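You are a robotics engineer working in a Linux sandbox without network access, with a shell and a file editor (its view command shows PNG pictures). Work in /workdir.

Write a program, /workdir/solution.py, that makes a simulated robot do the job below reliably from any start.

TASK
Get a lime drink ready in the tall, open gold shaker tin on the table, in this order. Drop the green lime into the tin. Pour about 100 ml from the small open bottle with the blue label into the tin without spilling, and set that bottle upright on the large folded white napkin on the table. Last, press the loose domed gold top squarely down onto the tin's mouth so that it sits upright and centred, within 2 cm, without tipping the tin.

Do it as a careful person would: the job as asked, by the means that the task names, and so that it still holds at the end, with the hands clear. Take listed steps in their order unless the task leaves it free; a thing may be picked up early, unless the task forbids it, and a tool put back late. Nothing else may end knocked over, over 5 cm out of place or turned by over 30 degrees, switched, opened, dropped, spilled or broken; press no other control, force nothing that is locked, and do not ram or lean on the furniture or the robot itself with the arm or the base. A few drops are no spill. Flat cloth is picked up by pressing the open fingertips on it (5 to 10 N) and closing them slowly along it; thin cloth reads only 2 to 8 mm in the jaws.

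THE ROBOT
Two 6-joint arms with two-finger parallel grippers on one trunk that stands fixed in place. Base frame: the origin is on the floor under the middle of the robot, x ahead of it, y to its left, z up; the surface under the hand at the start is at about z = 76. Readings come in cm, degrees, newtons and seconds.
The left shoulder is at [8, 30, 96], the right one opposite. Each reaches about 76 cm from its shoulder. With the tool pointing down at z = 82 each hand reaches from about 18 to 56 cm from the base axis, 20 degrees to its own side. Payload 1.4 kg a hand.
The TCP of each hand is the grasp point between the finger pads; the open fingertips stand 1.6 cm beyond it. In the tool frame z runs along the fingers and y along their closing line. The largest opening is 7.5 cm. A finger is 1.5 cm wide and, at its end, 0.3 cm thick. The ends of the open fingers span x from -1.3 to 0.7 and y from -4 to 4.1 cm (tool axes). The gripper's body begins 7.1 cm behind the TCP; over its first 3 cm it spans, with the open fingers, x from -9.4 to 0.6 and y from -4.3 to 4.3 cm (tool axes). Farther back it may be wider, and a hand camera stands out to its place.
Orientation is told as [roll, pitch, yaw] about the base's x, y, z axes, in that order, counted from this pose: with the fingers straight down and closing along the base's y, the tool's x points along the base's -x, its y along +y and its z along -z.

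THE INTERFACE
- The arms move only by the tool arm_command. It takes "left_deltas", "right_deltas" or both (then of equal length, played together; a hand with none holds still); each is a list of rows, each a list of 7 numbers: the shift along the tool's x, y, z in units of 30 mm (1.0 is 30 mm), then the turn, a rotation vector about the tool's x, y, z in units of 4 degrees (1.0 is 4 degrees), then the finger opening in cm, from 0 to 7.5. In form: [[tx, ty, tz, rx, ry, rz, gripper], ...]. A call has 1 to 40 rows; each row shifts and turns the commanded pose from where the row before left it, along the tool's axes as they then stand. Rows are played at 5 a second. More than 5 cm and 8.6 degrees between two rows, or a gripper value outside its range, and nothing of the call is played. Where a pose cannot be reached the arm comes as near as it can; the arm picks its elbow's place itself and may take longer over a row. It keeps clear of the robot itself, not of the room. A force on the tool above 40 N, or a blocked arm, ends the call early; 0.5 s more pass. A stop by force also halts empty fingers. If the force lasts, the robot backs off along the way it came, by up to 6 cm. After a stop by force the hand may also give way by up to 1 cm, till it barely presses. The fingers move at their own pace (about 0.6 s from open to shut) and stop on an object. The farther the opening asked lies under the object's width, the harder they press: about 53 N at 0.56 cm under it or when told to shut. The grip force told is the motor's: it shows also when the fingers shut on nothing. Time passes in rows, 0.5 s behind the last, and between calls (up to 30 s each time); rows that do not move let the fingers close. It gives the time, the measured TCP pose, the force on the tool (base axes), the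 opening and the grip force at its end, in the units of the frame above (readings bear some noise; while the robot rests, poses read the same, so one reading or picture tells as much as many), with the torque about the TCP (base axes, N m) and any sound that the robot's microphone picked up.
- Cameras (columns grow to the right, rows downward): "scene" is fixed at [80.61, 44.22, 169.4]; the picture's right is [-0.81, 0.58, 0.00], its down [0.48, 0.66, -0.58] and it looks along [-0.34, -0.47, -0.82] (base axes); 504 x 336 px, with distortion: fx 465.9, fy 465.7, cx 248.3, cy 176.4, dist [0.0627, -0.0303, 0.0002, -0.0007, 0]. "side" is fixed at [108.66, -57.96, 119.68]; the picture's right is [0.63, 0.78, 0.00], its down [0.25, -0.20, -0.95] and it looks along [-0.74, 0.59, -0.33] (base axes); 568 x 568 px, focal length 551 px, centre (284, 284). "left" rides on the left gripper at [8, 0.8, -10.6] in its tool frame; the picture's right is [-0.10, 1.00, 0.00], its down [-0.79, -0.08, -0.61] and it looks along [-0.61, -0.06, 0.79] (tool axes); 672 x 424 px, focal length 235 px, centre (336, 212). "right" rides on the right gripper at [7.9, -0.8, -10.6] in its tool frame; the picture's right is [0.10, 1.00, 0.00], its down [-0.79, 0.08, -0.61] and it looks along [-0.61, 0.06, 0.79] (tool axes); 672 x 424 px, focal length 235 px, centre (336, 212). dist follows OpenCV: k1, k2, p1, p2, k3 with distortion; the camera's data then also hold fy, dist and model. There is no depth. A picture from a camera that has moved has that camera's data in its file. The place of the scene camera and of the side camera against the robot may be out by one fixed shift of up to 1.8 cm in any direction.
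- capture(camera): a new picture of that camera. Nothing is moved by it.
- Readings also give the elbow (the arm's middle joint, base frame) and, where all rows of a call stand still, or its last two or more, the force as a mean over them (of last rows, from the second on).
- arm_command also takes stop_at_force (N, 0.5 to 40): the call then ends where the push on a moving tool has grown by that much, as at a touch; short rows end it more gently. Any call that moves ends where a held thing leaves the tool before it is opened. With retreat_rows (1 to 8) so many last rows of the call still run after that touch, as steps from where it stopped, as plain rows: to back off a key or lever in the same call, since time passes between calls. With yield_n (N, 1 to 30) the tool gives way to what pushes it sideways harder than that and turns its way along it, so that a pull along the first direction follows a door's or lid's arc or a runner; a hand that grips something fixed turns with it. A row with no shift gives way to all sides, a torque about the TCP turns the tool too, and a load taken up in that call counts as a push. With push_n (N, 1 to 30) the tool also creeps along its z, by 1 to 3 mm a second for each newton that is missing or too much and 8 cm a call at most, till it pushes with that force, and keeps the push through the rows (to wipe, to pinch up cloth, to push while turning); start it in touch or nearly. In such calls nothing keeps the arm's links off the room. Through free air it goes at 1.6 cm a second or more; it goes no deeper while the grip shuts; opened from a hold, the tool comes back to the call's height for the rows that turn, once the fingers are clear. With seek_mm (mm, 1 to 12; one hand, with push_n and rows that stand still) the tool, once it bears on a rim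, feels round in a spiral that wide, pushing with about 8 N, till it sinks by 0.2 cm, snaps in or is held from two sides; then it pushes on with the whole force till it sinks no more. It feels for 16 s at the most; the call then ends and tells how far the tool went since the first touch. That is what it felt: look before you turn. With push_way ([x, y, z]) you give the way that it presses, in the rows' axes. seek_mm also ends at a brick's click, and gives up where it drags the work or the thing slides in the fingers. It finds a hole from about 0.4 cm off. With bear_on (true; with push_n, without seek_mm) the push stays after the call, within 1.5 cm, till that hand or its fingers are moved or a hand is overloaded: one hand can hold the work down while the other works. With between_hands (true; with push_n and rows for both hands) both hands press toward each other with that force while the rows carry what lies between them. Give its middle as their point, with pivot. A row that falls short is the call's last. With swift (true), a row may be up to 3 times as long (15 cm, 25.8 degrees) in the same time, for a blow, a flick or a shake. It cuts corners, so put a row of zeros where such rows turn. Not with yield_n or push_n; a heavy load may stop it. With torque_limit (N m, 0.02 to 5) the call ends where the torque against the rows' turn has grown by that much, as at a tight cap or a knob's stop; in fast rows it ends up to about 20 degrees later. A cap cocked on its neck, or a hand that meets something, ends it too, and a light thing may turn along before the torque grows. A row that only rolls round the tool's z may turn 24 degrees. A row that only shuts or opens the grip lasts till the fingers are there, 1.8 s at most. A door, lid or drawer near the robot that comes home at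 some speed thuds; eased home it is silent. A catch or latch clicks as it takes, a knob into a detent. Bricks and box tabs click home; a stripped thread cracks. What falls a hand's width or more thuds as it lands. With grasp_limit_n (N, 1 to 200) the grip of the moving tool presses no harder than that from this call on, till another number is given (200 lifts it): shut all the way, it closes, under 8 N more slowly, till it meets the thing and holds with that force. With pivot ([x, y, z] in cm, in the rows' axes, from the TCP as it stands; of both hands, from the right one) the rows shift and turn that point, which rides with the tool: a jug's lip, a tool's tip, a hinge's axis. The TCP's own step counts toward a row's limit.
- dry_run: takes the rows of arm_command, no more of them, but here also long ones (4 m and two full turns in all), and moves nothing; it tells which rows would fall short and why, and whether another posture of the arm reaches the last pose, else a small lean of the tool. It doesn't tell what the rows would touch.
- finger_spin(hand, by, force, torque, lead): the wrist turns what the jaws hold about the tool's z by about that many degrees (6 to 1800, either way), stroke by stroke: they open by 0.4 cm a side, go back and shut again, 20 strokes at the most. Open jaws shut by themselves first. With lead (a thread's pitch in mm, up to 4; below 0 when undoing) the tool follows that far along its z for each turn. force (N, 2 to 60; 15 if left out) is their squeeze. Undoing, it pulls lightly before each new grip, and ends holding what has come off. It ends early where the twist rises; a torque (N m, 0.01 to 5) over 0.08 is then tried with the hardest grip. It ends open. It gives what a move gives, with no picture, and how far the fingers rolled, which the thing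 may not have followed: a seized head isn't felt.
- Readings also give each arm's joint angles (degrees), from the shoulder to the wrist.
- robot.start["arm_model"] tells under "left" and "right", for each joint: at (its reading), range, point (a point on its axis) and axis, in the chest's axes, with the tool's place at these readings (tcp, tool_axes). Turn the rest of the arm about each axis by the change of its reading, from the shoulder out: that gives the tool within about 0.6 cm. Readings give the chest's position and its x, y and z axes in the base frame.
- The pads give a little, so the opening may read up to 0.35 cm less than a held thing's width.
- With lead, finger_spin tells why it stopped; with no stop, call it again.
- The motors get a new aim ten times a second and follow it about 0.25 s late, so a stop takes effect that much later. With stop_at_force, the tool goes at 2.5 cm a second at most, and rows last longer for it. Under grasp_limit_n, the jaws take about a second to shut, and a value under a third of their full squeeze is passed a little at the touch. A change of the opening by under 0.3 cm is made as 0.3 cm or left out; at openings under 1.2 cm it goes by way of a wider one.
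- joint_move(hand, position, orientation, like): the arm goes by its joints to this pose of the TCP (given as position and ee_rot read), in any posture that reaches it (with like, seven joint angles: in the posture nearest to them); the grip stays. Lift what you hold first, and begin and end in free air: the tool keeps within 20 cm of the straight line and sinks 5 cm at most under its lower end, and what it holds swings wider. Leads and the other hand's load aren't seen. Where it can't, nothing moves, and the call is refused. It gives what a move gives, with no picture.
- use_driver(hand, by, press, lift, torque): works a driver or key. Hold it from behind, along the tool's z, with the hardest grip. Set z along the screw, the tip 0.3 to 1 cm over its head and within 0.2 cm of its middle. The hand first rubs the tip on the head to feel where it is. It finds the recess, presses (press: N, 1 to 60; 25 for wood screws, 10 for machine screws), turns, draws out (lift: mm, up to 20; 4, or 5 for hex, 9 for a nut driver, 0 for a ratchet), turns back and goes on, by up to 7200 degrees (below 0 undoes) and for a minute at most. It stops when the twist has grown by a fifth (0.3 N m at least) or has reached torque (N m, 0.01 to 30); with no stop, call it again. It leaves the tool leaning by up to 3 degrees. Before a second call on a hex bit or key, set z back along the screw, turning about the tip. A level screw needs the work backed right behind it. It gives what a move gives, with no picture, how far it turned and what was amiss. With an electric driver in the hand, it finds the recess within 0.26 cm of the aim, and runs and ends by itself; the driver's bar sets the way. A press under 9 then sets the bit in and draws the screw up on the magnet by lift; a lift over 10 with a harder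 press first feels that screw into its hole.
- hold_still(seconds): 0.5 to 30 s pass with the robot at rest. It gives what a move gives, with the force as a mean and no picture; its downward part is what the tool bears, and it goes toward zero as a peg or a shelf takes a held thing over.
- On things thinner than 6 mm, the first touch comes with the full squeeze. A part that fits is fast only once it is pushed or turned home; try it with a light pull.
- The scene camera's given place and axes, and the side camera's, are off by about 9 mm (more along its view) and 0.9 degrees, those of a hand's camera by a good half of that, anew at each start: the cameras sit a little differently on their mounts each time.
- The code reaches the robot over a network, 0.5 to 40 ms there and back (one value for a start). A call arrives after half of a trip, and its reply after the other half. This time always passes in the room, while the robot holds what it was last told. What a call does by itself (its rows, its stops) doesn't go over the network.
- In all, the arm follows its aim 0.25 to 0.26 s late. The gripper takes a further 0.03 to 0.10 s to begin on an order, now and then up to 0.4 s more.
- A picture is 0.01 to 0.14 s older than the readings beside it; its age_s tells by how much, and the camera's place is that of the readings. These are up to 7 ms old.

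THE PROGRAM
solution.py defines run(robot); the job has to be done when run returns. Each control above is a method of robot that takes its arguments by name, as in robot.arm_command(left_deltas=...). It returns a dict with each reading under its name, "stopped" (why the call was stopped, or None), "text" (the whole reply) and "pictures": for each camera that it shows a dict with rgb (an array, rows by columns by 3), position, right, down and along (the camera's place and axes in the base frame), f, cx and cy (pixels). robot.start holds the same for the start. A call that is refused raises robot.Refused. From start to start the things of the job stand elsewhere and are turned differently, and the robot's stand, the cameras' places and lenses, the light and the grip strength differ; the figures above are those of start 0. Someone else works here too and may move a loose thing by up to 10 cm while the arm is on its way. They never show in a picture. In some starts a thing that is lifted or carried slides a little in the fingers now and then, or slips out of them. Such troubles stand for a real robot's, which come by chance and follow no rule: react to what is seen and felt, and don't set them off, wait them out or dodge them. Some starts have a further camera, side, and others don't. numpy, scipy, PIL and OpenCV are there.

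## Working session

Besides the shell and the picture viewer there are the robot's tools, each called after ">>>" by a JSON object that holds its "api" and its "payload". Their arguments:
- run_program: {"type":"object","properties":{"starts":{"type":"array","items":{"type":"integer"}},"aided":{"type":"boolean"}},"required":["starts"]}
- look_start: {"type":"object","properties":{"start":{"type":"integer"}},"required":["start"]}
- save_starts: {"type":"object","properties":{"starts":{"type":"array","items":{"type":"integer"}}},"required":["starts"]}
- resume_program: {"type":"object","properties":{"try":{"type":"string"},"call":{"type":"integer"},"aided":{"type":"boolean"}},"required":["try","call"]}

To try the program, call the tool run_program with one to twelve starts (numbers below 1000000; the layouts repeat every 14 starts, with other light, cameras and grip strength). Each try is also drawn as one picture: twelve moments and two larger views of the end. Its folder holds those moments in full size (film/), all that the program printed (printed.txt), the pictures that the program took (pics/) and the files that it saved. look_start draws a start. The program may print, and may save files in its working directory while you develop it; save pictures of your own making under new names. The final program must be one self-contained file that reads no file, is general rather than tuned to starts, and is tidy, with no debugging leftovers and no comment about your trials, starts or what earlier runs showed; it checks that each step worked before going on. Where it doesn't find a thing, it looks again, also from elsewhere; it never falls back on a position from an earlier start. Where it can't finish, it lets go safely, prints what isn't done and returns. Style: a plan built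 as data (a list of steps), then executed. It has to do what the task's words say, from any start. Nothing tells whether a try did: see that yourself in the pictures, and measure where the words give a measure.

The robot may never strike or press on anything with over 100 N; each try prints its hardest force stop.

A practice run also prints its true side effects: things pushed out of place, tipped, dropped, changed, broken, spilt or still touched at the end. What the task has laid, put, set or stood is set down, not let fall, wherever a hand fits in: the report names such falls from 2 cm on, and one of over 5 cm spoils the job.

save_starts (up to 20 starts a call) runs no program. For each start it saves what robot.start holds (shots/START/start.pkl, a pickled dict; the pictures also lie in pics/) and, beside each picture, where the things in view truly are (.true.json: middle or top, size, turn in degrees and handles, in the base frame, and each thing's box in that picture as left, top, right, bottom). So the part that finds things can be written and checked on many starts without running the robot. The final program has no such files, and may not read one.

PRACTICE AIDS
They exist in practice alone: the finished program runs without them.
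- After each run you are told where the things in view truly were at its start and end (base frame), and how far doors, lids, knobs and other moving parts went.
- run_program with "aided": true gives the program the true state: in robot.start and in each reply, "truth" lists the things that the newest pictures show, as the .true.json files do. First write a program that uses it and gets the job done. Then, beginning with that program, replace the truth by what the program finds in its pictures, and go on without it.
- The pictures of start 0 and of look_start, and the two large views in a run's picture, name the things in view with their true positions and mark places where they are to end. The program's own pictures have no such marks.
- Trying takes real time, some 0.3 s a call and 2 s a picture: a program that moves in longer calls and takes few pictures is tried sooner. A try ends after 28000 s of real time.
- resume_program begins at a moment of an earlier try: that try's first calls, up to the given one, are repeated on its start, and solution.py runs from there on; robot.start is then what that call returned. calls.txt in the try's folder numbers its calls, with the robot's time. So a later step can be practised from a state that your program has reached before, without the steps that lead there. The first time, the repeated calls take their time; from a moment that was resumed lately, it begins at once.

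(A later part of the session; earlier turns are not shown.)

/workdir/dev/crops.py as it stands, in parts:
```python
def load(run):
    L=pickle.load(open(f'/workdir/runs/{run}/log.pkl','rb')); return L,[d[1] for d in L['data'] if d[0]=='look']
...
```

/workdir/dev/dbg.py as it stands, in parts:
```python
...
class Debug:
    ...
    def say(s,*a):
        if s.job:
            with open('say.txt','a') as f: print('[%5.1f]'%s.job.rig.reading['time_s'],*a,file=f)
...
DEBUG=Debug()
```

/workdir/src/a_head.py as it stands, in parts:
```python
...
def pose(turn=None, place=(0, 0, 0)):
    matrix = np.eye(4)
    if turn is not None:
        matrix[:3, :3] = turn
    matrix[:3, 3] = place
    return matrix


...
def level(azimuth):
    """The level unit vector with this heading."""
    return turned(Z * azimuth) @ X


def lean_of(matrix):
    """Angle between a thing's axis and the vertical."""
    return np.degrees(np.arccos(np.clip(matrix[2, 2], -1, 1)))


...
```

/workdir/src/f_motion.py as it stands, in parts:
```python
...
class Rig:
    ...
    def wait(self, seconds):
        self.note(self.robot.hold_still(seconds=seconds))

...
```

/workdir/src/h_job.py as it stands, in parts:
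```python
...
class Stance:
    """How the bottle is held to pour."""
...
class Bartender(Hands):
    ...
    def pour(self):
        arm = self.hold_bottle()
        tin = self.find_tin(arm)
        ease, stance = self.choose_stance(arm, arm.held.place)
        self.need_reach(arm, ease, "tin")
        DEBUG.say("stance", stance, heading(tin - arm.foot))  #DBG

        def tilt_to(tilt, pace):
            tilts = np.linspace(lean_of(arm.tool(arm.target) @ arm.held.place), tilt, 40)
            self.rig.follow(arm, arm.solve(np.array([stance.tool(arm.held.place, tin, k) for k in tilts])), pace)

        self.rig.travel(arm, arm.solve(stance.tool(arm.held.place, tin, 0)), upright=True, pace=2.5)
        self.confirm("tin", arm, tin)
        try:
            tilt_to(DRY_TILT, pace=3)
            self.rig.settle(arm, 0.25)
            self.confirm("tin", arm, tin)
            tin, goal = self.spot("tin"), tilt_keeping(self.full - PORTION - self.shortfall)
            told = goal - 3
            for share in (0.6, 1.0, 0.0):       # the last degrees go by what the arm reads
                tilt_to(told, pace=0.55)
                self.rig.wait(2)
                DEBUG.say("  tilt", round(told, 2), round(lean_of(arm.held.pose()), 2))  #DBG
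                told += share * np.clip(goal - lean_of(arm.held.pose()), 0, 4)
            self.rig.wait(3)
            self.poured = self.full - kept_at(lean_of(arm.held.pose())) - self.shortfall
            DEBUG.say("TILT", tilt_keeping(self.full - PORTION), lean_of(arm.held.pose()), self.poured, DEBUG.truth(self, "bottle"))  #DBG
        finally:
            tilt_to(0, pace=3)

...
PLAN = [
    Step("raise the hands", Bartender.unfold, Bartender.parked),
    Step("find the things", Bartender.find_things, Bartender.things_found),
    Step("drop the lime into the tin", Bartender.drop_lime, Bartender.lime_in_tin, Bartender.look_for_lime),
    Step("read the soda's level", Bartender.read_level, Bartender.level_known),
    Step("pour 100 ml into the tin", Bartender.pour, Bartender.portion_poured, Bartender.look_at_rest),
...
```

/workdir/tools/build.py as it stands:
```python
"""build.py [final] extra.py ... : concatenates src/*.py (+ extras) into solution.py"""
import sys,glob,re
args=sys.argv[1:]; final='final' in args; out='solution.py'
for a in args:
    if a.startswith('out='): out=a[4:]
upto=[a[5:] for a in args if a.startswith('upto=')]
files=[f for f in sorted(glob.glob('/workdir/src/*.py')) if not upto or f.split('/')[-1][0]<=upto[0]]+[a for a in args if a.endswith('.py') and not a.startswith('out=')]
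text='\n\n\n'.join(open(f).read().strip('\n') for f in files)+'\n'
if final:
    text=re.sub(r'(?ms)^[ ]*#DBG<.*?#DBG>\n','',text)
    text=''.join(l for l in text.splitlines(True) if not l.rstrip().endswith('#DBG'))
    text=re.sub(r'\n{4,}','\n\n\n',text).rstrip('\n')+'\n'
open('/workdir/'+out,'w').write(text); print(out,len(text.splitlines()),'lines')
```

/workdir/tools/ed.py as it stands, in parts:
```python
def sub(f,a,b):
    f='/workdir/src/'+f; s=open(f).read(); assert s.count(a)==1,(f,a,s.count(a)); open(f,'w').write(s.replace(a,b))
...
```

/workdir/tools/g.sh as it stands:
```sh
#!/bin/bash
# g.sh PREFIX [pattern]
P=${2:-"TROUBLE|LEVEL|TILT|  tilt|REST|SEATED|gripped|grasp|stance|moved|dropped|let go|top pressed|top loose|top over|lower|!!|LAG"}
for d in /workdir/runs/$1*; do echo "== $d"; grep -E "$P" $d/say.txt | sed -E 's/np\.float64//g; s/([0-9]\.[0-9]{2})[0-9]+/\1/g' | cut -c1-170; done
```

```bash
cd /workdir && cat tools/ed.py && python3 - <<'E'
import sys; sys.path.insert(0,'tools')
from ed import *
sub('h_job.py','''            for share in (0.6, 1.0, 0.0):       # the last degrees go by what the arm reads
                tilt_to(told, pace=0.55)
                self.rig.wait(2)
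                DEBUG.say("  tilt", round(told, 2), round(lean_of(arm.held.pose()), 2))  #DBG
                told += share * np.clip(goal - lean_of(arm.held.pose()), 0, 4)
''','''            for _ in range(8):      # the last degrees go by what the arm reads
                tilt_to(told, pace=0.55)
                self.rig.wait(2)
                DEBUG.say("  tilt", round(told, 2), round(lean_of(arm.held.pose()), 2))  #DBG
                missing = goal - lean_of(arm.held.pose())
                if missing < 0.25:
                    break
                told += min(0.1 + 0.45 * missing, 2)
''')
E
cat > dev/exp11.py <<'E'
# calibration: pour beside the tin so that the report tells the amount; stop after the pour
_tool = Stance.tool
def _beside(self, place, tin, tilt):
    return _tool(self, place, tin - level(self.course) * 9, tilt)
Stance.tool = _beside
PLAN[:] = [PLAN[0], PLAN[1], PLAN[3], PLAN[4]]
E
python3 tools/build.py dev/dbg.py dev/exp11.py
```

```text
def sub(f,a,b):
    f='/workdir/src/'+f; s=open(f).read(); assert s.count(a)==1,(f,a,s.count(a)); open(f,'w').write(s.replace(a,b))
def cut(f,a,b,new):
    f='/workdir/src/'+f; s=open(f).read(); i=s.index(a); j=s.index(b,i); open(f,'w').write(s[:i]+new+s[j:])
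solution.py 1786 lines
```

>>> {"api": "run_program", "payload": {"starts": [14,15,17,18,20,21], "aided": true}}

```text
start 14: the program ran to its end; ended at 154 s after 91 calls; force stops 0; side effects: spilled 98 ml or g; mixer is still touched; something was spilt; picture: runs/025_start14/film.png
truly, at the start (base frame, cm): lime middle [51.0, 6.4, 78.3], turned 76.0 degrees; cocktail shaker middle [62.5, 4.5, 83.1], turned 108.0 degrees; soda water bottle middle [48.7, -12.5, 84.1], turned 171.0 degrees; folded napkin middle [64.0, -15.0, 76.3], turned -90.0 degrees; shaker top middle [44.0, 29.8, 80.6], turned -12.0 degrees; dip dish middle [67.0, -31.0, 78.0], turned -90.0 degrees; record brush middle [69.0, 35.0, 77.1], turned -98.0 degrees; tumbler middle [68.0, -46.0, 80.6], turned -90.0 degrees; coaster middle [69.0, 49.0, 76.3], turned -80.0 degrees; wine glass middle [81.0, -41.0, 86.2], turned -90.0 degrees; coaster middle [69.0, 61.0, 76.3], turned -90.0 degrees
truly, at the end (base frame, cm): lime middle [51.0, 6.4, 78.3], turned 76.0 degrees; cocktail shaker middle [62.5, 4.5, 83.1], turned 108.0 degrees; soda water bottle middle [54.6, -13.8, 96.7], turned -169.0 degrees; folded napkin middle [64.0, -15.0, 76.3], turned -90.0 degrees; shaker top middle [44.0, 29.8, 80.6], turned -12.0 degrees; foil capsule middle [81.9, -12.9, 97.9], turned 90.0 degrees; dip dish middle [67.0, -31.0, 78.0], turned -90.0 degrees; screw cap middle [82.1, -5.3, 90.0], turned 90.0 degrees; screw cap middle [81.2, -12.9, 112.7], turned 90.0 degrees; screw cap middle [81.2, 2.4, 97.5], turned 90.0 degrees; foil capsule middle [83.4, -5.3, 105.1], turned 90.0 degrees; screw cap middle [80.3, 2.4, 112.7], turned 90.0 degrees; screw cap middle [81.2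, -5.3, 120.2], turned 90.0 degrees; tumbler middle [68.0, -46.0, 80.6], turned -90.0 degrees; wine glass middle [81.0, -41.0, 86.2], turned -90.0 degrees; black-labelled wine bottle middle [94.4, -12.9, 97.9], turned 90.0 degrees
truly, parts that move: middle table drawer slides from 0 (shut) to 330 (open) mm: 0 at the start, 0 to 0 on the way, 0 at the end
About 98 of 176 ml have been poured.
The drink is ready.

start 15: the program ran to its end; ended at 140 s after 81 calls; force stops 0; side effects: spilled 106 ml or g; mixer is still touched; something was spilt; picture: runs/025_start15/film.png
truly, at the start (base frame, cm): lime middle [34.3, 17.2, 78.3], turned -102.0 degrees; cocktail shaker middle [43.4, -4.8, 83.1], turned 151.0 degrees; soda water bottle middle [32.1, -24.5, 84.1], turned 22.0 degrees; folded napkin middle [65.0, -7.2, 76.3], turned 102.0 degrees; shaker top middle [48.9, 22.8, 80.6], turned -60.0 degrees; dip dish middle [62.0, -36.0, 78.0], turned -90.0 degrees; record brush middle [64.0, 30.0, 77.1], turned -98.0 degrees; coaster middle [64.0, 44.0, 76.3], turned -80.0 degrees; tumbler middle [63.0, -51.0, 80.6], turned -90.0 degrees; coaster middle [64.0, 56.0, 76.3], turned -90.0 degrees; right table drawer middle [51.3, -58.7, 63.9], slid to 0.0 (shut 0.0, open 33.0); left table drawer middle [51.3, 58.7, 63.9], slid to 0.0 (shut 0.0, open 33.0); wine glass middle [76.0, -46.0, 86.2], turned -90.0 degrees; foil capsule middle [76.9, -17.9, 97.9], turned 90.0 degrees; middle table drawer middle [51.3, 0.0, 63.9], slid to 0.0 (shut 0.0, open 33.0); screw cap middle [77.1, -10.3, 90.0], turned 90.0 degrees
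truly, at the end (base frame, cm): lime middle [34.3, 17.2, 78.3], turned -102.0 degrees; cocktail shaker middle [38.8, -9.3, 83.1], turned 154.0 degrees; soda water bottle middle [58.9, -11.6, 98.0], turned 43.0 degrees; folded napkin middle [65.0, -7.2, 76.3], turned 102.0 degrees; shaker top middle [48.9, 22.8, 80.6], turned -60.0 degrees; foil capsule middle [76.9, -17.9, 97.9], turned 90.0 degrees; screw cap middle [76.2, -2.6, 97.5], turned 90.0 degrees; screw cap middle [77.1, -10.3, 90.0], turned 90.0 degrees; foil capsule middle [78.4, -10.3, 105.1], turned 90.0 degrees; screw cap middle [76.2, -17.9, 112.7], turned 90.0 degrees; screw cap middle [75.3, -2.6, 112.7], turned 90.0 degrees; screw cap middle [76.2, -10.3, 120.2], turned 90.0 degrees; dip dish middle [62.0, -36.0, 78.0], turned -90.0 degrees; black-labelled wine bottle middle [89.4, -17.9, 97.9], turned 90.0 degrees; wine list middle [87.4, 6.3, 85.5], its own corners [[78.3, 6.4, 76.4], [96.5, 6.4, 76.4], [96.5, 6.6, 94.6], [78.3, 6.7, 94.6]], 4% lying open; booklet middle [86.6, 7.8, 85.5], turned 0.0 degrees
truly, parts that move: right table drawer slides from 0 (shut) to 330 (open) mm: 0 at the start, 0 to 0 on the way, 0 at the end; left table drawer slides from 0 (shut) to 330 (open) mm: 0 at the start, 0 to 0 on the way, 0 at the end; middle table drawer slides from 0 (shut) to 330 (open) mm: 0 at the start, 0 to 0 on the way, 0 at the end
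About 106 of 204 ml have been poured.
The drink is ready.

start 17: the program ran to its end; ended at 132 s after 82 calls; force stops 0; side effects: spilled 97 ml or g; mixer is still touched; something was spilt; picture: runs/025_start17/film.png
truly, at the start (base frame, cm): lime middle [34.5, -2.9, 78.3], turned -127.0 degrees; cocktail shaker middle [51.3, -0.1, 83.1], turned 19.0 degrees; soda water bottle middle [41.5, -19.2, 84.1], turned -164.0 degrees; folded napkin middle [69.2, -16.1, 76.3], turned 85.0 degrees; shaker top middle [50.4, 22.4, 80.6], turned 180.0 degrees; dip dish middle [62.0, -36.0, 78.0], turned -90.0 degrees; record brush middle [64.0, 30.0, 77.1], turned -98.0 degrees; coaster middle [64.0, 44.0, 76.3], turned -80.0 degrees; tumbler middle [63.0, -51.0, 80.6], turned -90.0 degrees; coaster middle [64.0, 56.0, 76.3], turned -90.0 degrees; left table drawer middle [51.3, 58.7, 63.9], slid to 0.0 (shut 0.0, open 33.0); foil capsule middle [76.9, -17.9, 97.9], turned 90.0 degrees; wine glass middle [76.0, -46.0, 86.2], turned -90.0 degrees; middle table drawer middle [51.3, 0.0, 63.9], slid to 0.0 (shut 0.0, open 33.0); screw cap middle [77.1, -10.3, 90.0], turned 90.0 degrees; whisky bottle middle [83.5, 26.5, 91.1], turned -102.0 degrees
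truly, at the end (base frame, cm): lime middle [34.5, -2.9, 78.3], turned -127.0 degrees; cocktail shaker middle [49.7, 5.1, 83.1], turned 17.0 degrees; soda water bottle middle [65.0, -7.7, 97.2], turned -166.0 degrees; folded napkin middle [69.2, -16.1, 76.3], turned 85.0 degrees; shaker top middle [50.4, 22.4, 80.6], turned 180.0 degrees; screw cap middle [76.2, -2.6, 97.5], turned 90.0 degrees; screw cap middle [77.1, -10.3, 90.0], turned 90.0 degrees; foil capsule middle [78.4, -10.3, 105.1], turned 90.0 degrees; foil capsule middle [76.9, -17.9, 97.9], turned 90.0 degrees; screw cap middle [75.3, -2.6, 112.7], turned 90.0 degrees; screw cap middle [76.2, -17.9, 112.7], turned 90.0 degrees; screw cap middle [76.2, -10.3, 120.2], turned 90.0 degrees; wine list middle [87.4, 6.3, 85.5], its own corners [[78.3, 6.4, 76.4], [96.5, 6.4, 76.4], [96.5, 6.6, 94.6], [78.3, 6.7, 94.6]], 4% lying open; booklet middle [86.6, 7.8, 85.5], turned 0.0 degrees; mineral water bottle middle [89.6, -2.6, 97.6], turned 90.0 degrees; booklet middle [87.2, 9.2, 85.5], turned 0.0 degrees
truly, parts that move: left table drawer slides from 0 (shut) to 330 (open) mm: 0 at the start, 0 to 0 on the way, 0 at the end; middle table drawer slides from 0 (shut) to 330 (open) mm: 0 at the start, 0 to 0 on the way, 0 at the end
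About 100 of 151 ml have been poured.
The drink is ready.

start 18: the program ran to its end; ended at 129 s after 75 calls; force stops 0; side effects: spilled 96 ml or g; mixer is still touched; something was spilt; picture: runs/025_start18/film.png
truly, at the start (base frame, cm): lime middle [47.3, 15.7, 78.3], turned -131.0 degrees; cocktail shaker middle [48.0, -4.9, 83.1], turned -146.0 degrees; soda water bottle middle [44.0, -20.9, 84.1], turned 54.0 degrees; folded napkin middle [77.0, -18.6, 76.3], turned -161.0 degrees; shaker top middle [60.0, 10.7, 80.6], turned -174.0 degrees; dip dish middle [72.0, -41.0, 78.0], turned -90.0 degrees; record brush middle [74.0, 25.0, 77.1], turned -98.0 degrees; coaster middle [74.0, 39.0, 76.3], turned -80.0 degrees; middle table drawer middle [61.3, -5.0, 63.9], slid to 0.0 (shut 0.0, open 33.0); coaster middle [74.0, 51.0, 76.3], turned -90.0 degrees; tumbler middle [73.0, -56.0, 80.6], turned -90.0 degrees
truly, at the end (base frame, cm): lime middle [47.3, 15.7, 78.3], turned -131.0 degrees; cocktail shaker middle [50.9, 2.8, 83.1], turned -150.0 degrees; soda water bottle middle [62.7, -12.9, 97.1], turned 78.0 degrees; folded napkin middle [77.0, -18.6, 76.3], turned -161.0 degrees; shaker top middle [60.0, 10.7, 80.6], turned -174.0 degrees; screw cap middle [86.2, -7.6, 97.5], turned 90.0 degrees; screw cap middle [87.1, -15.3, 90.0], turned 90.0 degrees; foil capsule middle [86.9, -22.9, 97.9], turned 90.0 degrees; foil capsule middle [88.4, -15.3, 105.1], turned 90.0 degrees; screw cap middle [85.3, -7.6, 112.7], turned 90.0 degrees; screw cap middle [86.2, -22.9, 112.7], turned 90.0 degrees; screw cap middle [86.2, -15.3, 120.2], turned 90.0 degrees; middle table drawer middle [61.3, -5.0, 63.9], slid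 to 0.0 (shut 0.0, open 33.0); dip dish middle [72.0, -41.0, 78.0], turned -90.0 degrees; booklet middle [96.6, 2.8, 85.5], turned 0.0 degrees; wine list middle [97.4, 1.3, 85.5], its own corners [[88.3, 1.4, 76.4], [106.5, 1.4, 76.4], [106.5, 1.6, 94.6], [88.3, 1.7, 94.6]], 4% lying open
truly, parts that move: middle table drawer slides from 0 (shut) to 330 (open) mm: 0 at the start, 0 to 0 on the way, 0 at the end
About 99 of 146 ml have been poured.
The drink is ready.

start 20: the program ran to its end; ended at 131 s after 73 calls; force stops 0; side effects: spilled 100 ml or g; mixer is still touched; something was spilt; picture: runs/025_start20/film.png
truly, at the start (base frame, cm): lime middle [43.6, 9.6, 78.3], turned 62.0 degrees; cocktail shaker middle [45.1, -11.6, 83.1], turned 1.0 degrees; soda water bottle middle [55.7, -10.6, 84.1], turned -56.0 degrees; folded napkin middle [76.6, -17.2, 76.3], turned 11.0 degrees; shaker top middle [56.3, 19.4, 80.6], turned 120.0 degrees; dip dish middle [72.0, -41.0, 78.0], turned -90.0 degrees; record brush middle [74.0, 25.0, 77.1], turned -98.0 degrees; coaster middle [74.0, 39.0, 76.3], turned -80.0 degrees; coaster middle [74.0, 51.0, 76.3], turned -90.0 degrees; tumbler middle [73.0, -56.0, 80.6], turned -90.0 degrees
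truly, at the end (base frame, cm): lime middle [43.6, 9.6, 78.3], turned 62.0 degrees; cocktail shaker middle [45.1, -11.6, 83.1], turned 1.0 degrees; soda water bottle middle [63.4, -19.7, 97.9], turned -77.0 degrees; folded napkin middle [76.6, -17.2, 76.3], turned 11.0 degrees; shaker top middle [56.3, 19.4, 80.6], turned 120.0 degrees; foil capsule middle [86.9, -22.9, 97.9], turned 90.0 degrees; screw cap middle [87.1, -15.3, 90.0], turned 90.0 degrees; screw cap middle [86.2, -7.6, 97.5], turned 90.0 degrees; foil capsule middle [88.4, -15.3, 105.1], turned 90.0 degrees; screw cap middle [86.2, -22.9, 112.7], turned 90.0 degrees; screw cap middle [85.3, -7.6, 112.7], turned 90.0 degrees; dip dish middle [72.0, -41.0, 78.0], turned -90.0 degrees; screw cap middle [86.2, -15.3, 120.2], turned 90.0 degrees; middle table drawer middle [61.3, -5.0, 63.9], slid to 0.0 (shut 0.0, open 33.0); black-labelled wine bottle middle [99.4, -22.9, 97.9], turned 90.0 degrees; wine glass middle [86.0, -51.0, 86.2], turned -90.0 degrees
truly, parts that move: middle table drawer slides from 0 (shut) to 330 (open) mm: 0 at the start, 0 to 0 on the way, 0 at the end
About 99 of 158 ml have been poured.
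The drink is ready.

start 21: the program ran to its end; ended at 131 s after 76 calls; force stops 0; side effects: spilled 91 ml or g; mixer is still touched; something was spilt; picture: runs/025_start21/film.png
truly, at the start (base frame, cm): lime middle [50.9, 13.1, 78.3], turned -98.0 degrees; cocktail shaker middle [44.9, 0.5, 83.1], turned -84.0 degrees; soda water bottle middle [51.2, -24.8, 84.1], turned 70.0 degrees; folded napkin middle [70.4, -10.9, 76.3], turned 62.0 degrees; shaker top middle [65.3, 8.6, 80.6], turned -88.0 degrees; dip dish middle [67.0, -36.0, 78.0], turned -90.0 degrees; record brush middle [69.0, 30.0, 77.1], turned -98.0 degrees; coaster middle [69.0, 44.0, 76.3], turned -80.0 degrees; tumbler middle [68.0, -51.0, 80.6], turned -90.0 degrees; coaster middle [69.0, 56.0, 76.3], turned -90.0 degrees; wine glass middle [81.0, -46.0, 86.2], turned -90.0 degrees; foil capsule middle [81.9, -17.9, 97.9], turned 90.0 degrees
truly, at the end (base frame, cm): lime middle [50.9, 13.1, 78.3], turned -98.0 degrees; cocktail shaker middle [39.5, 1.8, 83.1], turned -79.0 degrees; soda water bottle middle [57.4, -6.7, 96.9], turned 126.0 degrees; folded napkin middle [70.4, -10.9, 76.3], turned 62.0 degrees; shaker top middle [65.3, 8.6, 80.6], turned -88.0 degrees; screw cap middle [81.2, -2.6, 97.5], turned 90.0 degrees; screw cap middle [82.1, -10.3, 90.0], turned 90.0 degrees; foil capsule middle [81.9, -17.9, 97.9], turned 90.0 degrees; foil capsule middle [83.4, -10.3, 105.1], turned 90.0 degrees; screw cap middle [80.3, -2.6, 112.7], turned 90.0 degrees; screw cap middle [81.2, -17.9, 112.7], turned 90.0 degrees; screw cap middle [81.2, -10.3, 120.2], turned 90.0 degrees; dip dish middle [67.0, -36.0, 78.0], turned -90.0 degrees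; booklet middle [91.6, 7.8, 85.5], turned 0.0 degrees; wine list middle [92.4, 6.3, 85.5], its own corners [[83.3, 6.4, 76.4], [101.5, 6.4, 76.4], [101.5, 6.6, 94.6], [83.3, 6.7, 94.6]], 4% lying open; booklet middle [92.2, 9.2, 85.5], turned 0.0 degrees
About 94 of 149 ml have been poured.
The drink is ready.
```

```bash
cd /workdir && tools/g.sh 025 'tilt|TILT|stance|LAG|REST|LEVEL|TROUBLE'
```

```text
== /workdir/runs/025_start14
[ 41.3] LEVEL 175.68 0.80 [((177.0), (1.14)), ((176.0), (0.93)), ((175.0), (1.24))]
[105.5] stance Stance(azimuth=(-23.92), course=(66.07), height=6) -23.92
[130.8]   tilt 86.51 86.46
[134.9]   tilt 87.98 88.05
[138.7]   tilt 88.74 89.28
[142.2] TILT 89.51 89.27 97.72 ([55.2, -11.8, 97.5], 89, [93.6, 101.4])
[153.9] REST 97.72 None -0.33
== /workdir/runs/025_start15
[ 39.5] LEVEL 204.47 0.71 [((204.0), (0.74)), ((204.0), (0.61)), ((206.0), (0.82))]
[ 88.7] stance Stance(azimuth=(82.26), course=(172.26), height=6) 32.26
[116.9]   tilt 83.58 84.76
[120.8]   tilt 84.5 86.27
[124.4]   tilt 84.74 87.22
[128.0] TILT 86.57 87.22 106.40 ([57.0, -11.4, 98.4], 87, [94.2, 102.6])
[133.7] LAG right [ 0.29 -1.67  0.76 -2.6  -0.01  0.48]
[139.6] REST 106.40 None -0.11
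== /workdir/runs/025_start17
[ 38.7] LEVEL 151.16 1.00 [((152.0), (0.85)), ((152.0), (1.04)), ((151.0), (1.16))]
[ 78.8] stance Stance(azimuth=(48.97), course=(138.97), height=6) 38.97
[105.9]   tilt 89.16 89.64
[109.7]   tilt 90.39 91.17
[113.3]   tilt 90.93 91.64
[117.0]   tilt 91.26 92.11
[120.5] TILT 92.15 92.14 99.94 ([63.1, -6.7, 97.7], 92, [93.6, 101.7])
[132.3] REST 99.94 100.09 0.88
== /workdir/runs/025_start18
[ 39.7] LEVEL 146.06 0.92 [((148.0), (0.69)), ((147.0), (1.07)), ((146.0), (1.08))]
[ 80.1] stance Stance(azimuth=(36.57), course=(126.57), height=6) 36.57
[105.5]   tilt 89.74 89.81
[109.6]   tilt 91.16 91.65
[113.2]   tilt 91.75 92.5
[116.8] TILT 92.74 92.49 97.91 ([61.4, -11.9, 98.4], 93, [94.2, 102.5])
[128.9] REST 97.91 99.07 0.80
== /workdir/runs/025_start20
[ 47.6] LEVEL 158.31 0.89 [((157.0), (1.05)), ((156.0), (1.08)), ((161.0), (1.1))]
[ 86.4] stance Stance(azimuth=(65.12), course=(155.12), height=6) 25.12
[111.3]   tilt 88.36 89.54
[115.2]   tilt 89.28 91.24
[118.7] TILT 91.36 91.23 98.86 ([61.7, -19.1, 98.0], 91, [94.1, 101.9])
[130.6] REST 98.86 None 0.19
== /workdir/runs/025_start21
[ 39.4] LEVEL 149.12 0.85 [((148.0), (0.68)), ((149.0), (0.95)), ((149.0), (0.95))]
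[ 79.0] stance Stance(azimuth=(63.22), course=(153.22), height=6) 43.22
[107.9]   tilt 89.39 89.81
[111.8]   tilt 90.65 91.36
[115.4]   tilt 91.21 92.15
[118.9] TILT 92.38 92.14 97.90 ([55.4, -5.9, 97.9], 92, [94.1, 101.8])
[130.8] REST 97.90 93.96 0.76
```

```bash
cd /workdir && python3 tools/build.py dev/dbg.py
```

```text
solution.py 1778 lines
```

>>> {"api": "run_program", "payload": {"starts": [15,17,18,21,23,24,26,27], "aided": true}}

```text
start 15: the program ran to its end; ended at 348 s after 216 calls; force stops 0; side effects: none; picture: runs/026_start15/film.png
truly, at the start (base frame, cm): lime middle [34.3, 17.2, 78.3], turned -102.0 degrees; cocktail shaker middle [43.4, -4.8, 83.1], turned 151.0 degrees; soda water bottle middle [32.1, -24.5, 84.1], turned 22.0 degrees; folded napkin middle [65.0, -7.2, 76.3], turned 102.0 degrees; shaker top middle [48.9, 22.8, 80.6], turned -60.0 degrees; dip dish middle [62.0, -36.0, 78.0], turned -90.0 degrees; record brush middle [64.0, 30.0, 77.1], turned -98.0 degrees; coaster middle [64.0, 44.0, 76.3], turned -80.0 degrees; tumbler middle [63.0, -51.0, 80.6], turned -90.0 degrees; coaster middle [64.0, 56.0, 76.3], turned -90.0 degrees; right table drawer middle [51.3, -58.7, 63.9], slid to 0.0 (shut 0.0, open 33.0); left table drawer middle [51.3, 58.7, 63.9], slid to 0.0 (shut 0.0, open 33.0); wine glass middle [76.0, -46.0, 86.2], turned -90.0 degrees; foil capsule middle [76.9, -17.9, 97.9], turned 90.0 degrees; middle table drawer middle [51.3, 0.0, 63.9], slid to 0.0 (shut 0.0, open 33.0); screw cap middle [77.1, -10.3, 90.0], turned 90.0 degrees
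truly, at the end (base frame, cm): lime middle [43.4, -4.8, 79.1], turned -42.0 degrees; cocktail shaker middle [43.4, -4.8, 83.1], turned 151.0 degrees; soda water bottle middle [64.3, -7.6, 84.7], turned -4.0 degrees; folded napkin middle [65.0, -7.2, 76.3], turned 102.0 degrees; shaker top middle [43.4, -4.9, 93.8], turned -93.0 degrees
truly, parts that move: right table drawer slides from 0 (shut) to 330 (open) mm: 0 at the start, 0 to 0 on the way, 0 at the end; left table drawer slides from 0 (shut) to 330 (open) mm: 0 at the start, 0 to 0 on the way, 0 at the end; middle table drawer slides from 0 (shut) to 330 (open) mm: 0 at the start, 0 to 0 on the way, 0 at the end
About 106 of 206 ml have been poured.
The drink is ready.

start 17: the program ran to its end; ended at 360 s after 227 calls; force stops 0; side effects: none; picture: runs/026_start17/film.png
truly, at the start (base frame, cm): lime middle [34.5, -2.9, 78.3], turned -127.0 degrees; cocktail shaker middle [51.3, -0.1, 83.1], turned 19.0 degrees; soda water bottle middle [41.5, -19.2, 84.1], turned -164.0 degrees; folded napkin middle [69.2, -16.1, 76.3], turned 85.0 degrees; shaker top middle [50.4, 22.4, 80.6], turned 180.0 degrees; dip dish middle [62.0, -36.0, 78.0], turned -90.0 degrees; record brush middle [64.0, 30.0, 77.1], turned -98.0 degrees; coaster middle [64.0, 44.0, 76.3], turned -80.0 degrees; tumbler middle [63.0, -51.0, 80.6], turned -90.0 degrees; coaster middle [64.0, 56.0, 76.3], turned -90.0 degrees; left table drawer middle [51.3, 58.7, 63.9], slid to 0.0 (shut 0.0, open 33.0); foil capsule middle [76.9, -17.9, 97.9], turned 90.0 degrees; wine glass middle [76.0, -46.0, 86.2], turned -90.0 degrees; middle table drawer middle [51.3, 0.0, 63.9], slid to 0.0 (shut 0.0, open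 33.0); screw cap middle [77.1, -10.3, 90.0], turned 90.0 degrees; whisky bottle middle [83.5, 26.5, 91.1], turned -102.0 degrees
truly, at the end (base frame, cm): lime middle [51.5, 0.0, 79.5], turned -124.0 degrees; cocktail shaker middle [51.5, 0.0, 83.1], turned 19.0 degrees; soda water bottle middle [68.6, -16.2, 84.7], turned 162.0 degrees; folded napkin middle [69.2, -16.1, 76.3], turned 85.0 degrees; shaker top middle [51.4, -0.1, 93.8], turned 158.0 degrees; screw cap middle [76.2, -17.9, 112.7], turned 90.0 degrees
truly, parts that move: left table drawer slides from 0 (shut) to 330 (open) mm: 0 at the start, 0 to 0 on the way, 0 at the end; middle table drawer slides from 0 (shut) to 330 (open) mm: 0 at the start, 0 to 0 on the way, 0 at the end
About 98 of 152 ml have been poured.
The drink is ready.

start 18: the program ran to its end; ended at 352 s after 220 calls; force stops 0; side effects: none; picture: runs/026_start18/film.png
truly, at the start (base frame, cm): lime middle [47.3, 15.7, 78.3], turned -131.0 degrees; cocktail shaker middle [48.0, -4.9, 83.1], turned -146.0 degrees; soda water bottle middle [44.0, -20.9, 84.1], turned 54.0 degrees; folded napkin middle [77.0, -18.6, 76.3], turned -161.0 degrees; shaker top middle [60.0, 10.7, 80.6], turned -174.0 degrees; dip dish middle [72.0, -41.0, 78.0], turned -90.0 degrees; record brush middle [74.0, 25.0, 77.1], turned -98.0 degrees; coaster middle [74.0, 39.0, 76.3], turned -80.0 degrees; middle table drawer middle [61.3, -5.0, 63.9], slid to 0.0 (shut 0.0, open 33.0); coaster middle [74.0, 51.0, 76.3], turned -90.0 degrees; tumbler middle [73.0, -56.0, 80.6], turned -90.0 degrees
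truly, at the end (base frame, cm): lime middle [48.1, -4.8, 79.7], turned 149.0 degrees; cocktail shaker middle [48.0, -4.9, 83.1], turned -146.0 degrees; soda water bottle middle [75.7, -18.5, 84.7], turned 50.0 degrees; folded napkin middle [77.0, -18.6, 76.3], turned -160.0 degrees; shaker top middle [48.0, -5.0, 93.8], turned 166.0 degrees
truly, parts that move: middle table drawer slides from 0 (shut) to 330 (open) mm: 0 at the start, 0 to 0 on the way, 0 at the end; left table drawer slides from 0 (shut) to 330 (open) mm: 0 at the start, 0 to 0 on the way, 0 at the end
About 102 of 148 ml have been poured.
The drink is ready.

start 21: the program ran to its end; ended at 341 s after 222 calls; force stops 0; side effects: none; picture: runs/026_start21/film.png
truly, at the start (base frame, cm): lime middle [50.9, 13.1, 78.3], turned -98.0 degrees; cocktail shaker middle [44.9, 0.5, 83.1], turned -84.0 degrees; soda water bottle middle [51.2, -24.8, 84.1], turned 70.0 degrees; folded napkin middle [70.4, -10.9, 76.3], turned 62.0 degrees; shaker top middle [65.3, 8.6, 80.6], turned -88.0 degrees; dip dish middle [67.0, -36.0, 78.0], turned -90.0 degrees; record brush middle [69.0, 30.0, 77.1], turned -98.0 degrees; coaster middle [69.0, 44.0, 76.3], turned -80.0 degrees; tumbler middle [68.0, -51.0, 80.6], turned -90.0 degrees; coaster middle [69.0, 56.0, 76.3], turned -90.0 degrees; wine glass middle [81.0, -46.0, 86.2], turned -90.0 degrees; foil capsule middle [81.9, -17.9, 97.9], turned 90.0 degrees
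truly, at the end (base frame, cm): lime middle [44.9, 0.4, 79.5], turned -99.0 degrees; cocktail shaker middle [44.9, 0.5, 83.1], turned -84.0 degrees; soda water bottle middle [69.6, -10.9, 84.7], turned 80.0 degrees; folded napkin middle [70.4, -10.9, 76.3], turned 62.0 degrees; shaker top middle [44.9, 0.4, 93.8], turned -103.0 degrees
truly, parts that move: middle table drawer slides from 0 (shut) to 330 (open) mm: 0 at the start, 0 to 0 on the way, 0 at the end
About 94 of 148 ml have been poured.
The drink is ready.

start 23: the program ran to its end; ended at 418 s after 260 calls; force stops 0; side effects: none; picture: runs/026_start23/film.png
truly, at the start (base frame, cm): lime middle [48.7, 18.7, 78.3], turned -115.0 degrees; cocktail shaker middle [54.8, -2.7, 83.1], turned 158.0 degrees; soda water bottle middle [44.9, -18.0, 84.1], turned -142.0 degrees; folded napkin middle [74.2, -13.9, 76.3], turned 125.0 degrees; shaker top middle [62.0, 14.1, 80.6], turned 2.0 degrees; dip dish middle [72.0, -36.0, 78.0], turned -90.0 degrees; record brush middle [74.0, 30.0, 77.1], turned -98.0 degrees; coaster middle [74.0, 44.0, 76.3], turned -80.0 degrees; tumbler middle [73.0, -51.0, 80.6], turned -90.0 degrees
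truly, at the end (base frame, cm): lime middle [54.9, -2.7, 79.6], turned -37.0 degrees; cocktail shaker middle [54.8, -2.8, 83.1], turned 157.0 degrees; soda water bottle middle [73.2, -13.9, 84.7], turned -146.0 degrees; folded napkin middle [74.2, -13.9, 76.3], turned 125.0 degrees; shaker top middle [54.7, -2.8, 93.8], turned -17.0 degrees
truly, parts that move: middle table drawer slides from 0 (shut) to 330 (open) mm: 0 at the start, 0 to 0 on the way, 0 at the end; left table drawer slides from 0 (shut) to 330 (open) mm: 0 at the start, 0 to 0 on the way, 0 at the end
About 99 of 199 ml have been poured.
Could not yet press the top onto the tin: stopped in row 10 (left hand): the held thing left the tool; the commanded pose is now the measured one.
The drink is ready.

start 24: the program ran to its end; ended at 364 s after 227 calls; force stops 0; side effects: none; picture: runs/026_start24/film.png
truly, at the start (base frame, cm): lime middle [42.8, 10.6, 78.3], turned 100.0 degrees; cocktail shaker middle [46.1, -9.0, 83.1], turned 79.0 degrees; soda water bottle middle [46.1, -24.6, 84.1], turned 159.0 degrees; folded napkin middle [68.6, -16.6, 76.3], turned -133.0 degrees; shaker top middle [57.7, 7.8, 80.6], turned -123.0 degrees; record brush middle [69.0, 25.0, 77.1], turned -98.0 degrees; coaster middle [69.0, 39.0, 76.3], turned -80.0 degrees; coaster middle [69.0, 51.0, 76.3], turned -90.0 degrees; dip dish middle [67.0, -41.0, 78.0], turned -90.0 degrees; middle table drawer middle [56.3, -5.0, 63.9], slid to 0.0 (shut 0.0, open 33.0)
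truly, at the end (base frame, cm): lime middle [46.1, -9.2, 79.7], turned 144.0 degrees; cocktail shaker middle [46.2, -9.1, 83.1], turned 80.0 degrees; soda water bottle middle [67.6, -16.9, 84.7], turned 164.0 degrees; folded napkin middle [68.6, -16.6, 76.3], turned -133.0 degrees; shaker top middle [46.2, -9.2, 93.8], turned -145.0 degrees
truly, parts that move: middle table drawer slides from 0 (shut) to 330 (open) mm: 0 at the start, 0 to 0 on the way, 0 at the end
About 96 of 172 ml have been poured.
The drink is ready.

start 26: the program ran to its end; ended at 365 s after 231 calls; force stops 0; side effects: none; picture: runs/026_start26/film.png
truly, at the start (base frame, cm): lime middle [47.6, 23.5, 78.3], turned 35.0 degrees; cocktail shaker middle [63.9, -0.4, 83.1], turned -165.0 degrees; soda water bottle middle [49.5, -4.2, 84.1], turned 161.0 degrees; folded napkin middle [69.0, -20.0, 76.3], turned -90.0 degrees; shaker top middle [66.0, 14.2, 80.6], turned 142.0 degrees; dip dish middle [72.0, -36.0, 78.0], turned -90.0 degrees; record brush middle [74.0, 30.0, 77.1], turned -98.0 degrees; coaster middle [74.0, 44.0, 76.3], turned -80.0 degrees; tumbler middle [73.0, -51.0, 80.6], turned -90.0 degrees; coaster middle [74.0, 56.0, 76.3], turned -90.0 degrees
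truly, at the end (base frame, cm): lime middle [63.8, -0.5, 79.6], turned -27.0 degrees; cocktail shaker middle [63.9, -0.4, 83.1], turned -166.0 degrees; soda water bottle middle [68.1, -20.0, 84.7], turned 140.0 degrees; folded napkin middle [69.0, -20.0, 76.3], turned -90.0 degrees; shaker top middle [63.9, -0.4, 93.8], turned 128.0 degrees
truly, parts that move: middle table drawer slides from 0 (shut) to 330 (open) mm: 0 at the start, 0 to 0 on the way, 0 at the end; left table drawer slides from 0 (shut) to 330 (open) mm: 0 at the start, 0 to 0 on the way, 0 at the end; right table drawer slides from 0 (shut) to 330 (open) mm: 0 at the start, 0 to 0 on the way, 0 at the end
About 98 of 180 ml have been poured.
The drink is ready.

start 27: the program ran to its end; ended at 363 s after 225 calls; force stops 0; side effects: none; picture: runs/026_start27/film.png
truly, at the start (base frame, cm): lime middle [46.3, 1.1, 78.3], turned -50.0 degrees; cocktail shaker middle [54.8, -16.9, 83.1], turned -38.0 degrees; soda water bottle middle [54.6, -33.0, 84.1], turned 8.0 degrees; folded napkin middle [78.1, -19.0, 76.3], turned 83.0 degrees; shaker top middle [51.1, 18.5, 80.6], turned 154.0 degrees; dip dish middle [72.0, -41.0, 78.0], turned -90.0 degrees; record brush middle [74.0, 25.0, 77.1], turned -98.0 degrees; coaster middle [74.0, 39.0, 76.3], turned -80.0 degrees; coaster middle [74.0, 51.0, 76.3], turned -90.0 degrees; tumbler middle [73.0, -56.0, 80.6], turned -90.0 degrees
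truly, at the end (base frame, cm): lime middle [54.9, -17.0, 79.7], turned -58.0 degrees; cocktail shaker middle [54.8, -17.0, 83.1], turned -37.0 degrees; soda water bottle middle [77.2, -19.5, 84.7], turned 40.0 degrees; folded napkin middle [78.1, -19.0, 76.3], turned 83.0 degrees; shaker top middle [54.8, -17.0, 93.8], turned 117.0 degrees
truly, parts that move: middle table drawer slides from 0 (shut) to 330 (open) mm: 0 at the start, 0 to 0 on the way, 0 at the end; right table drawer slides from 0 (shut) to 330 (open) mm: 0 at the start, 0 to 0 on the way, 0 at the end; left table drawer slides from 0 (shut) to 330 (open) mm: 0 at the start, 0 to 0 on the way, 0 at the end
About 103 of 187 ml have been poured.
The drink is ready.
```

```bash
cd /workdir && cut -c1-200 runs/025_start18/say.txt | tail -32; python3 - <<'E'
import pickle,numpy as np
for s in (15,17,18,21):
    d=pickle.load(open(f'runs/025_start{s}/log.pkl','rb'))
    print(s,[(x[1]['n'],round(x[1]['time']),[t['centre'][:2] for t in x[1]['truth'] or [] if t['name']=='cocktail shaker']) for x in d['data'] if x[0]=='look'][-14:])
E
```

```text
[ 33.9] look 7 r tin[-0.1  0.2  0. ] top[-0.2  0.4  0.1] nap[ 0.1  0.5 -0.1] bot[ 0.2 -0.   0. ] | 
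[ 36.9] look 8 r tin[-0.1  0.2 -0. ] lim[-0.4  0.3 -0. ] nap[ 0.1  0.5 -0.1] bot[ 0.2 -0.   0. ] | top 0.15/0.21
[ 39.7] look 9 r tin[-0.1  0.1 -0. ] lim[-0.4  0.2 -0. ] nap[ 0.2  0.5 -0.1] bot[ 0.2 -0.   0. ] | 
[ 39.7] LEVEL 146.06167454426836 0.9237312252192336 [(np.float64(148.0), np.float64(0.69)), (np.float64(147.0), np.float64(1.07)), (np.float64(146.0), np.float64(1.08))]
[ 43.0] look 10 r tin[-0.1  0.1 -0. ] lim[-0.4  0.3 -0. ] nap[ 0.2  0.5 -0.1] bot[ 0.2 -0.   0. ] | top 0.17/0.23
[ 43.0] grasp bottle right 13 20 [-0.41 -0.1   0.91]
[ 49.4] look 11 r tin[-0.2  0.1 -0. ] lim[-0.4  0.2 -0. ] nap[ 0.1  0.3 -0.1] bot[ 0.2 -0.1  0. ] | 
[ 49.4] look 12 l tin[-0.2  0.1 -0. ] top[-0.2  0.4  0.1] lim[-0.5  0.2 -0. ] | nap 0.30/1.00 nap 0.33/0.61 nap 0.30/1.00 nap 0.13/0.30
[ 52.3] look 13 r tin[-0.2  0.1 -0. ] lim[-0.5  0.2 -0. ] nap[ 0.   0.3 -0.1] bot[ 0.4 -0.   0. ] | 
[ 52.3] look 14 l tin[-0.2  0.1 -0. ] top[-0.3  0.3  0.1] lim[-0.5  0.2 -0. ] | nap 0.30/0.86 nap 0.30/0.83 nap 0.25/0.45 nap 0.31/0.97 nap 0.10/0.29
[ 55.4] look 15 r tin[-0.2  0.1 -0. ] lim[-0.5  0.1 -0. ] nap[ 0.   0.4 -0.1] bot[0.4 0.1 0. ] | tin 0.70/0.74 bot 0.60/0.72 bot 0.58/0.72
[ 55.4] look 16 l tin[-0.2  0.1 -0. ] top[-0.3  0.3  0.1] lim[-0.5  0.2 -0. ] | nap 0.24/0.83 nap 0.24/0.80 nap 0.31/0.60 nap 0.24/0.83 nap 0.13/0.33
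[ 58.2] look 17 r tin[-0.2  0.1 -0. ] lim[-0.5  0.1 -0. ] nap[ 0.   0.4 -0.1] bot[0.2 0.1 0. ] | tin 0.71/0.73 tin 0.71/0.73 top 0.06/0.07 top 0.18/0.29 nap 0.29/0.64
[ 58.2] look 18 l tin[-0.2  0.1 -0. ] top[-0.3  0.3  0.1] lim[-0.5  0.1 -0. ] | nap 0.24/0.83 nap 0.23/0.77 nap 0.31/0.60 nap 0.14/0.37 nap 0.24/0.77
[ 62.1] look 19 r lim[-0.5  0.1 -0. ] nap[ 0.   0.4 -0.1] bot[0.1 0.1 0. ] | tin 0.53/0.58 tin 0.51/0.55 tin 0.53/0.58 tin 0.25/0.37 tin 0.25/0.31 nap 0.28/0.62
[ 62.1] look 20 l tin[-0.2  0.1 -0. ] top[-0.3  0.3  0.1] lim[-0.5  0.1 -0. ] | nap 0.24/0.83 nap 0.23/0.79 nap 0.30/0.58 nap 0.13/0.33 nap 0.24/0.77
[ 65.4] gripped bottle 5.2 off centre [ 0.04 -0.01 -0.1 ] square 0.0
[ 73.8] look 21 r tin[-0.2  0.1 -0. ] nap[ 0.   0.4 -0.1] | 
[ 77.0]     found tin [51.36  2.77 76.  ] 0.73
[ 77.0] look 22 l top[-0.3  0.4  0.1] nap[ 0.   0.5 -0.1] tin[-0.3  0.3  0. ] | tin 0.01/0.01 tin 0.01/0.01 tin 0.14/0.33 tin 0.24/0.28
[ 80.1] stance Stance(azimuth=np.float64(36.573324131919094), course=np.float64(126.5733241319191), height=6) 36.573324131919094
[ 85.3] look 23 r top[-0.4  0.4  0.1] | tin 0.25/0.86 tin 0.25/0.86 tin 0.29/0.78 tin 0.16/0.47 tin 0.13/0.43 top 0.42/0.71 top 0.42/0.71 nap 0.21/0.75
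[ 85.3] look 24 l top[-0.3  0.4  0.1] lim[-0.5  0.2 -0. ] tin[-0.3  0.3  0. ] | nap 0.12/0.34 nap 0.27/0.60 nap 0.09/0.25
[ 91.0] look 25 r top[-0.3  0.4  0.1] tin[-0.3  0.3  0. ] | nap 0.06/0.21
[ 91.0] look 26 l top[-0.3  0.4  0.1] lim[-0.5  0.2 -0. ] tin[-0.3  0.2  0. ] | nap 0.27/0.61 nap 0.12/0.34 nap 0.21/0.81
[105.5]   tilt 89.74 89.81
[109.6]   tilt 91.16 91.65
[113.2]   tilt 91.75 92.5
[116.8] TILT 92.74049490630715 92.49860996819112 97.91523275370832 ([61.4, -11.9, 98.4], 93, [94.2, 102.5])
[125.6] look 27 r  | tin 0.13/0.41 tin 0.10/0.34 top 0.30/0.57 top 0.30/0.57 top 0.30/0.57 top 0.29/0.54 nap 0.08/0.30
[128.9] look 28 r  | top 0.32/0.71 top 0.32/0.71 top 0.32/0.71 top 0.17/0.29 top 0.08/0.22
[128.9] REST 97.91523275370832 99.07680021534286 0.807478150117672
15 [(16, 64, [[43.4, -4.8]]), (17, 64, [[43.4, -4.8]]), (18, 67, [[43.4, -4.8]]), (19, 67, [[43.4, -4.8]]), (20, 70, [[43.4, -4.8]]), (21, 70, [[43.4, -4.8]]), (22, 82, [[43.4, -4.8]]), (23, 86, [[38.8, -9.3]]), (24, 95, [[38.8, -9.3]]), (25, 95, [[38.8, -9.3]]), (26, 104, [[38.8, -9.3]]), (27, 104, [[38.8, -9.3]]), (28, 136, [[38.8, -9.3]]), (29, 140, [[38.8, -9.3]])]
17 [(18, 54, [[51.3, -0.1]]), (19, 59, [[51.3, -0.1]]), (20, 59, [[51.3, -0.1]]), (21, 70, [[51.3, -0.1]]), (22, 74, [[49.7, 5.1]]), (23, 76, [[49.7, 5.1]]), (24, 76, [[49.7, 5.1]]), (25, 79, [[49.7, 5.1]]), (26, 85, [[49.7, 5.1]]), (27, 85, [[49.7, 5.1]]), (28, 92, [[49.7, 5.1]]), (29, 92, [[49.7, 5.1]]), (30, 129, [[49.7, 5.1]]), (31, 132, [[49.7, 5.1]])]
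18 [(15, 55, [[48.0, -4.9]]), (16, 55, [[48.0, -4.9]]), (17, 58, [[48.0, -4.9]]), (18, 58, [[48.0, -4.9]]), (19, 62, [[48.0, -4.9]]), (20, 62, [[48.0, -4.9]]), (21, 74, [[48.0, -4.9]]), (22, 77, [[50.9, 2.8]]), (23, 85, [[50.9, 2.8]]), (24, 85, [[50.9, 2.8]]), (25, 91, [[50.9, 2.8]]), (26, 91, [[50.9, 2.8]]), (27, 126, [[50.9, 2.8]]), (28, 129, [[50.9, 2.8]])]
21 [(15, 56, [[44.9, 0.5]]), (16, 56, [[44.9, 0.5]]), (17, 58, [[44.9, 0.5]]), (18, 58, [[44.9, 0.5]]), (19, 62, [[44.9, 0.5]]), (20, 62, [[44.9, 0.5]]), (21, 73, [[44.9, 0.5]]), (22, 76, [[39.5, 1.8]]), (23, 86, [[39.5, 1.8]]), (24, 86, [[39.5, 1.8]]), (25, 93, [[39.5, 1.8]]), (26, 93, [[39.5, 1.8]]), (27, 128, [[39.5, 1.8]]), (28, 131, [[39.5, 1.8]])]
```

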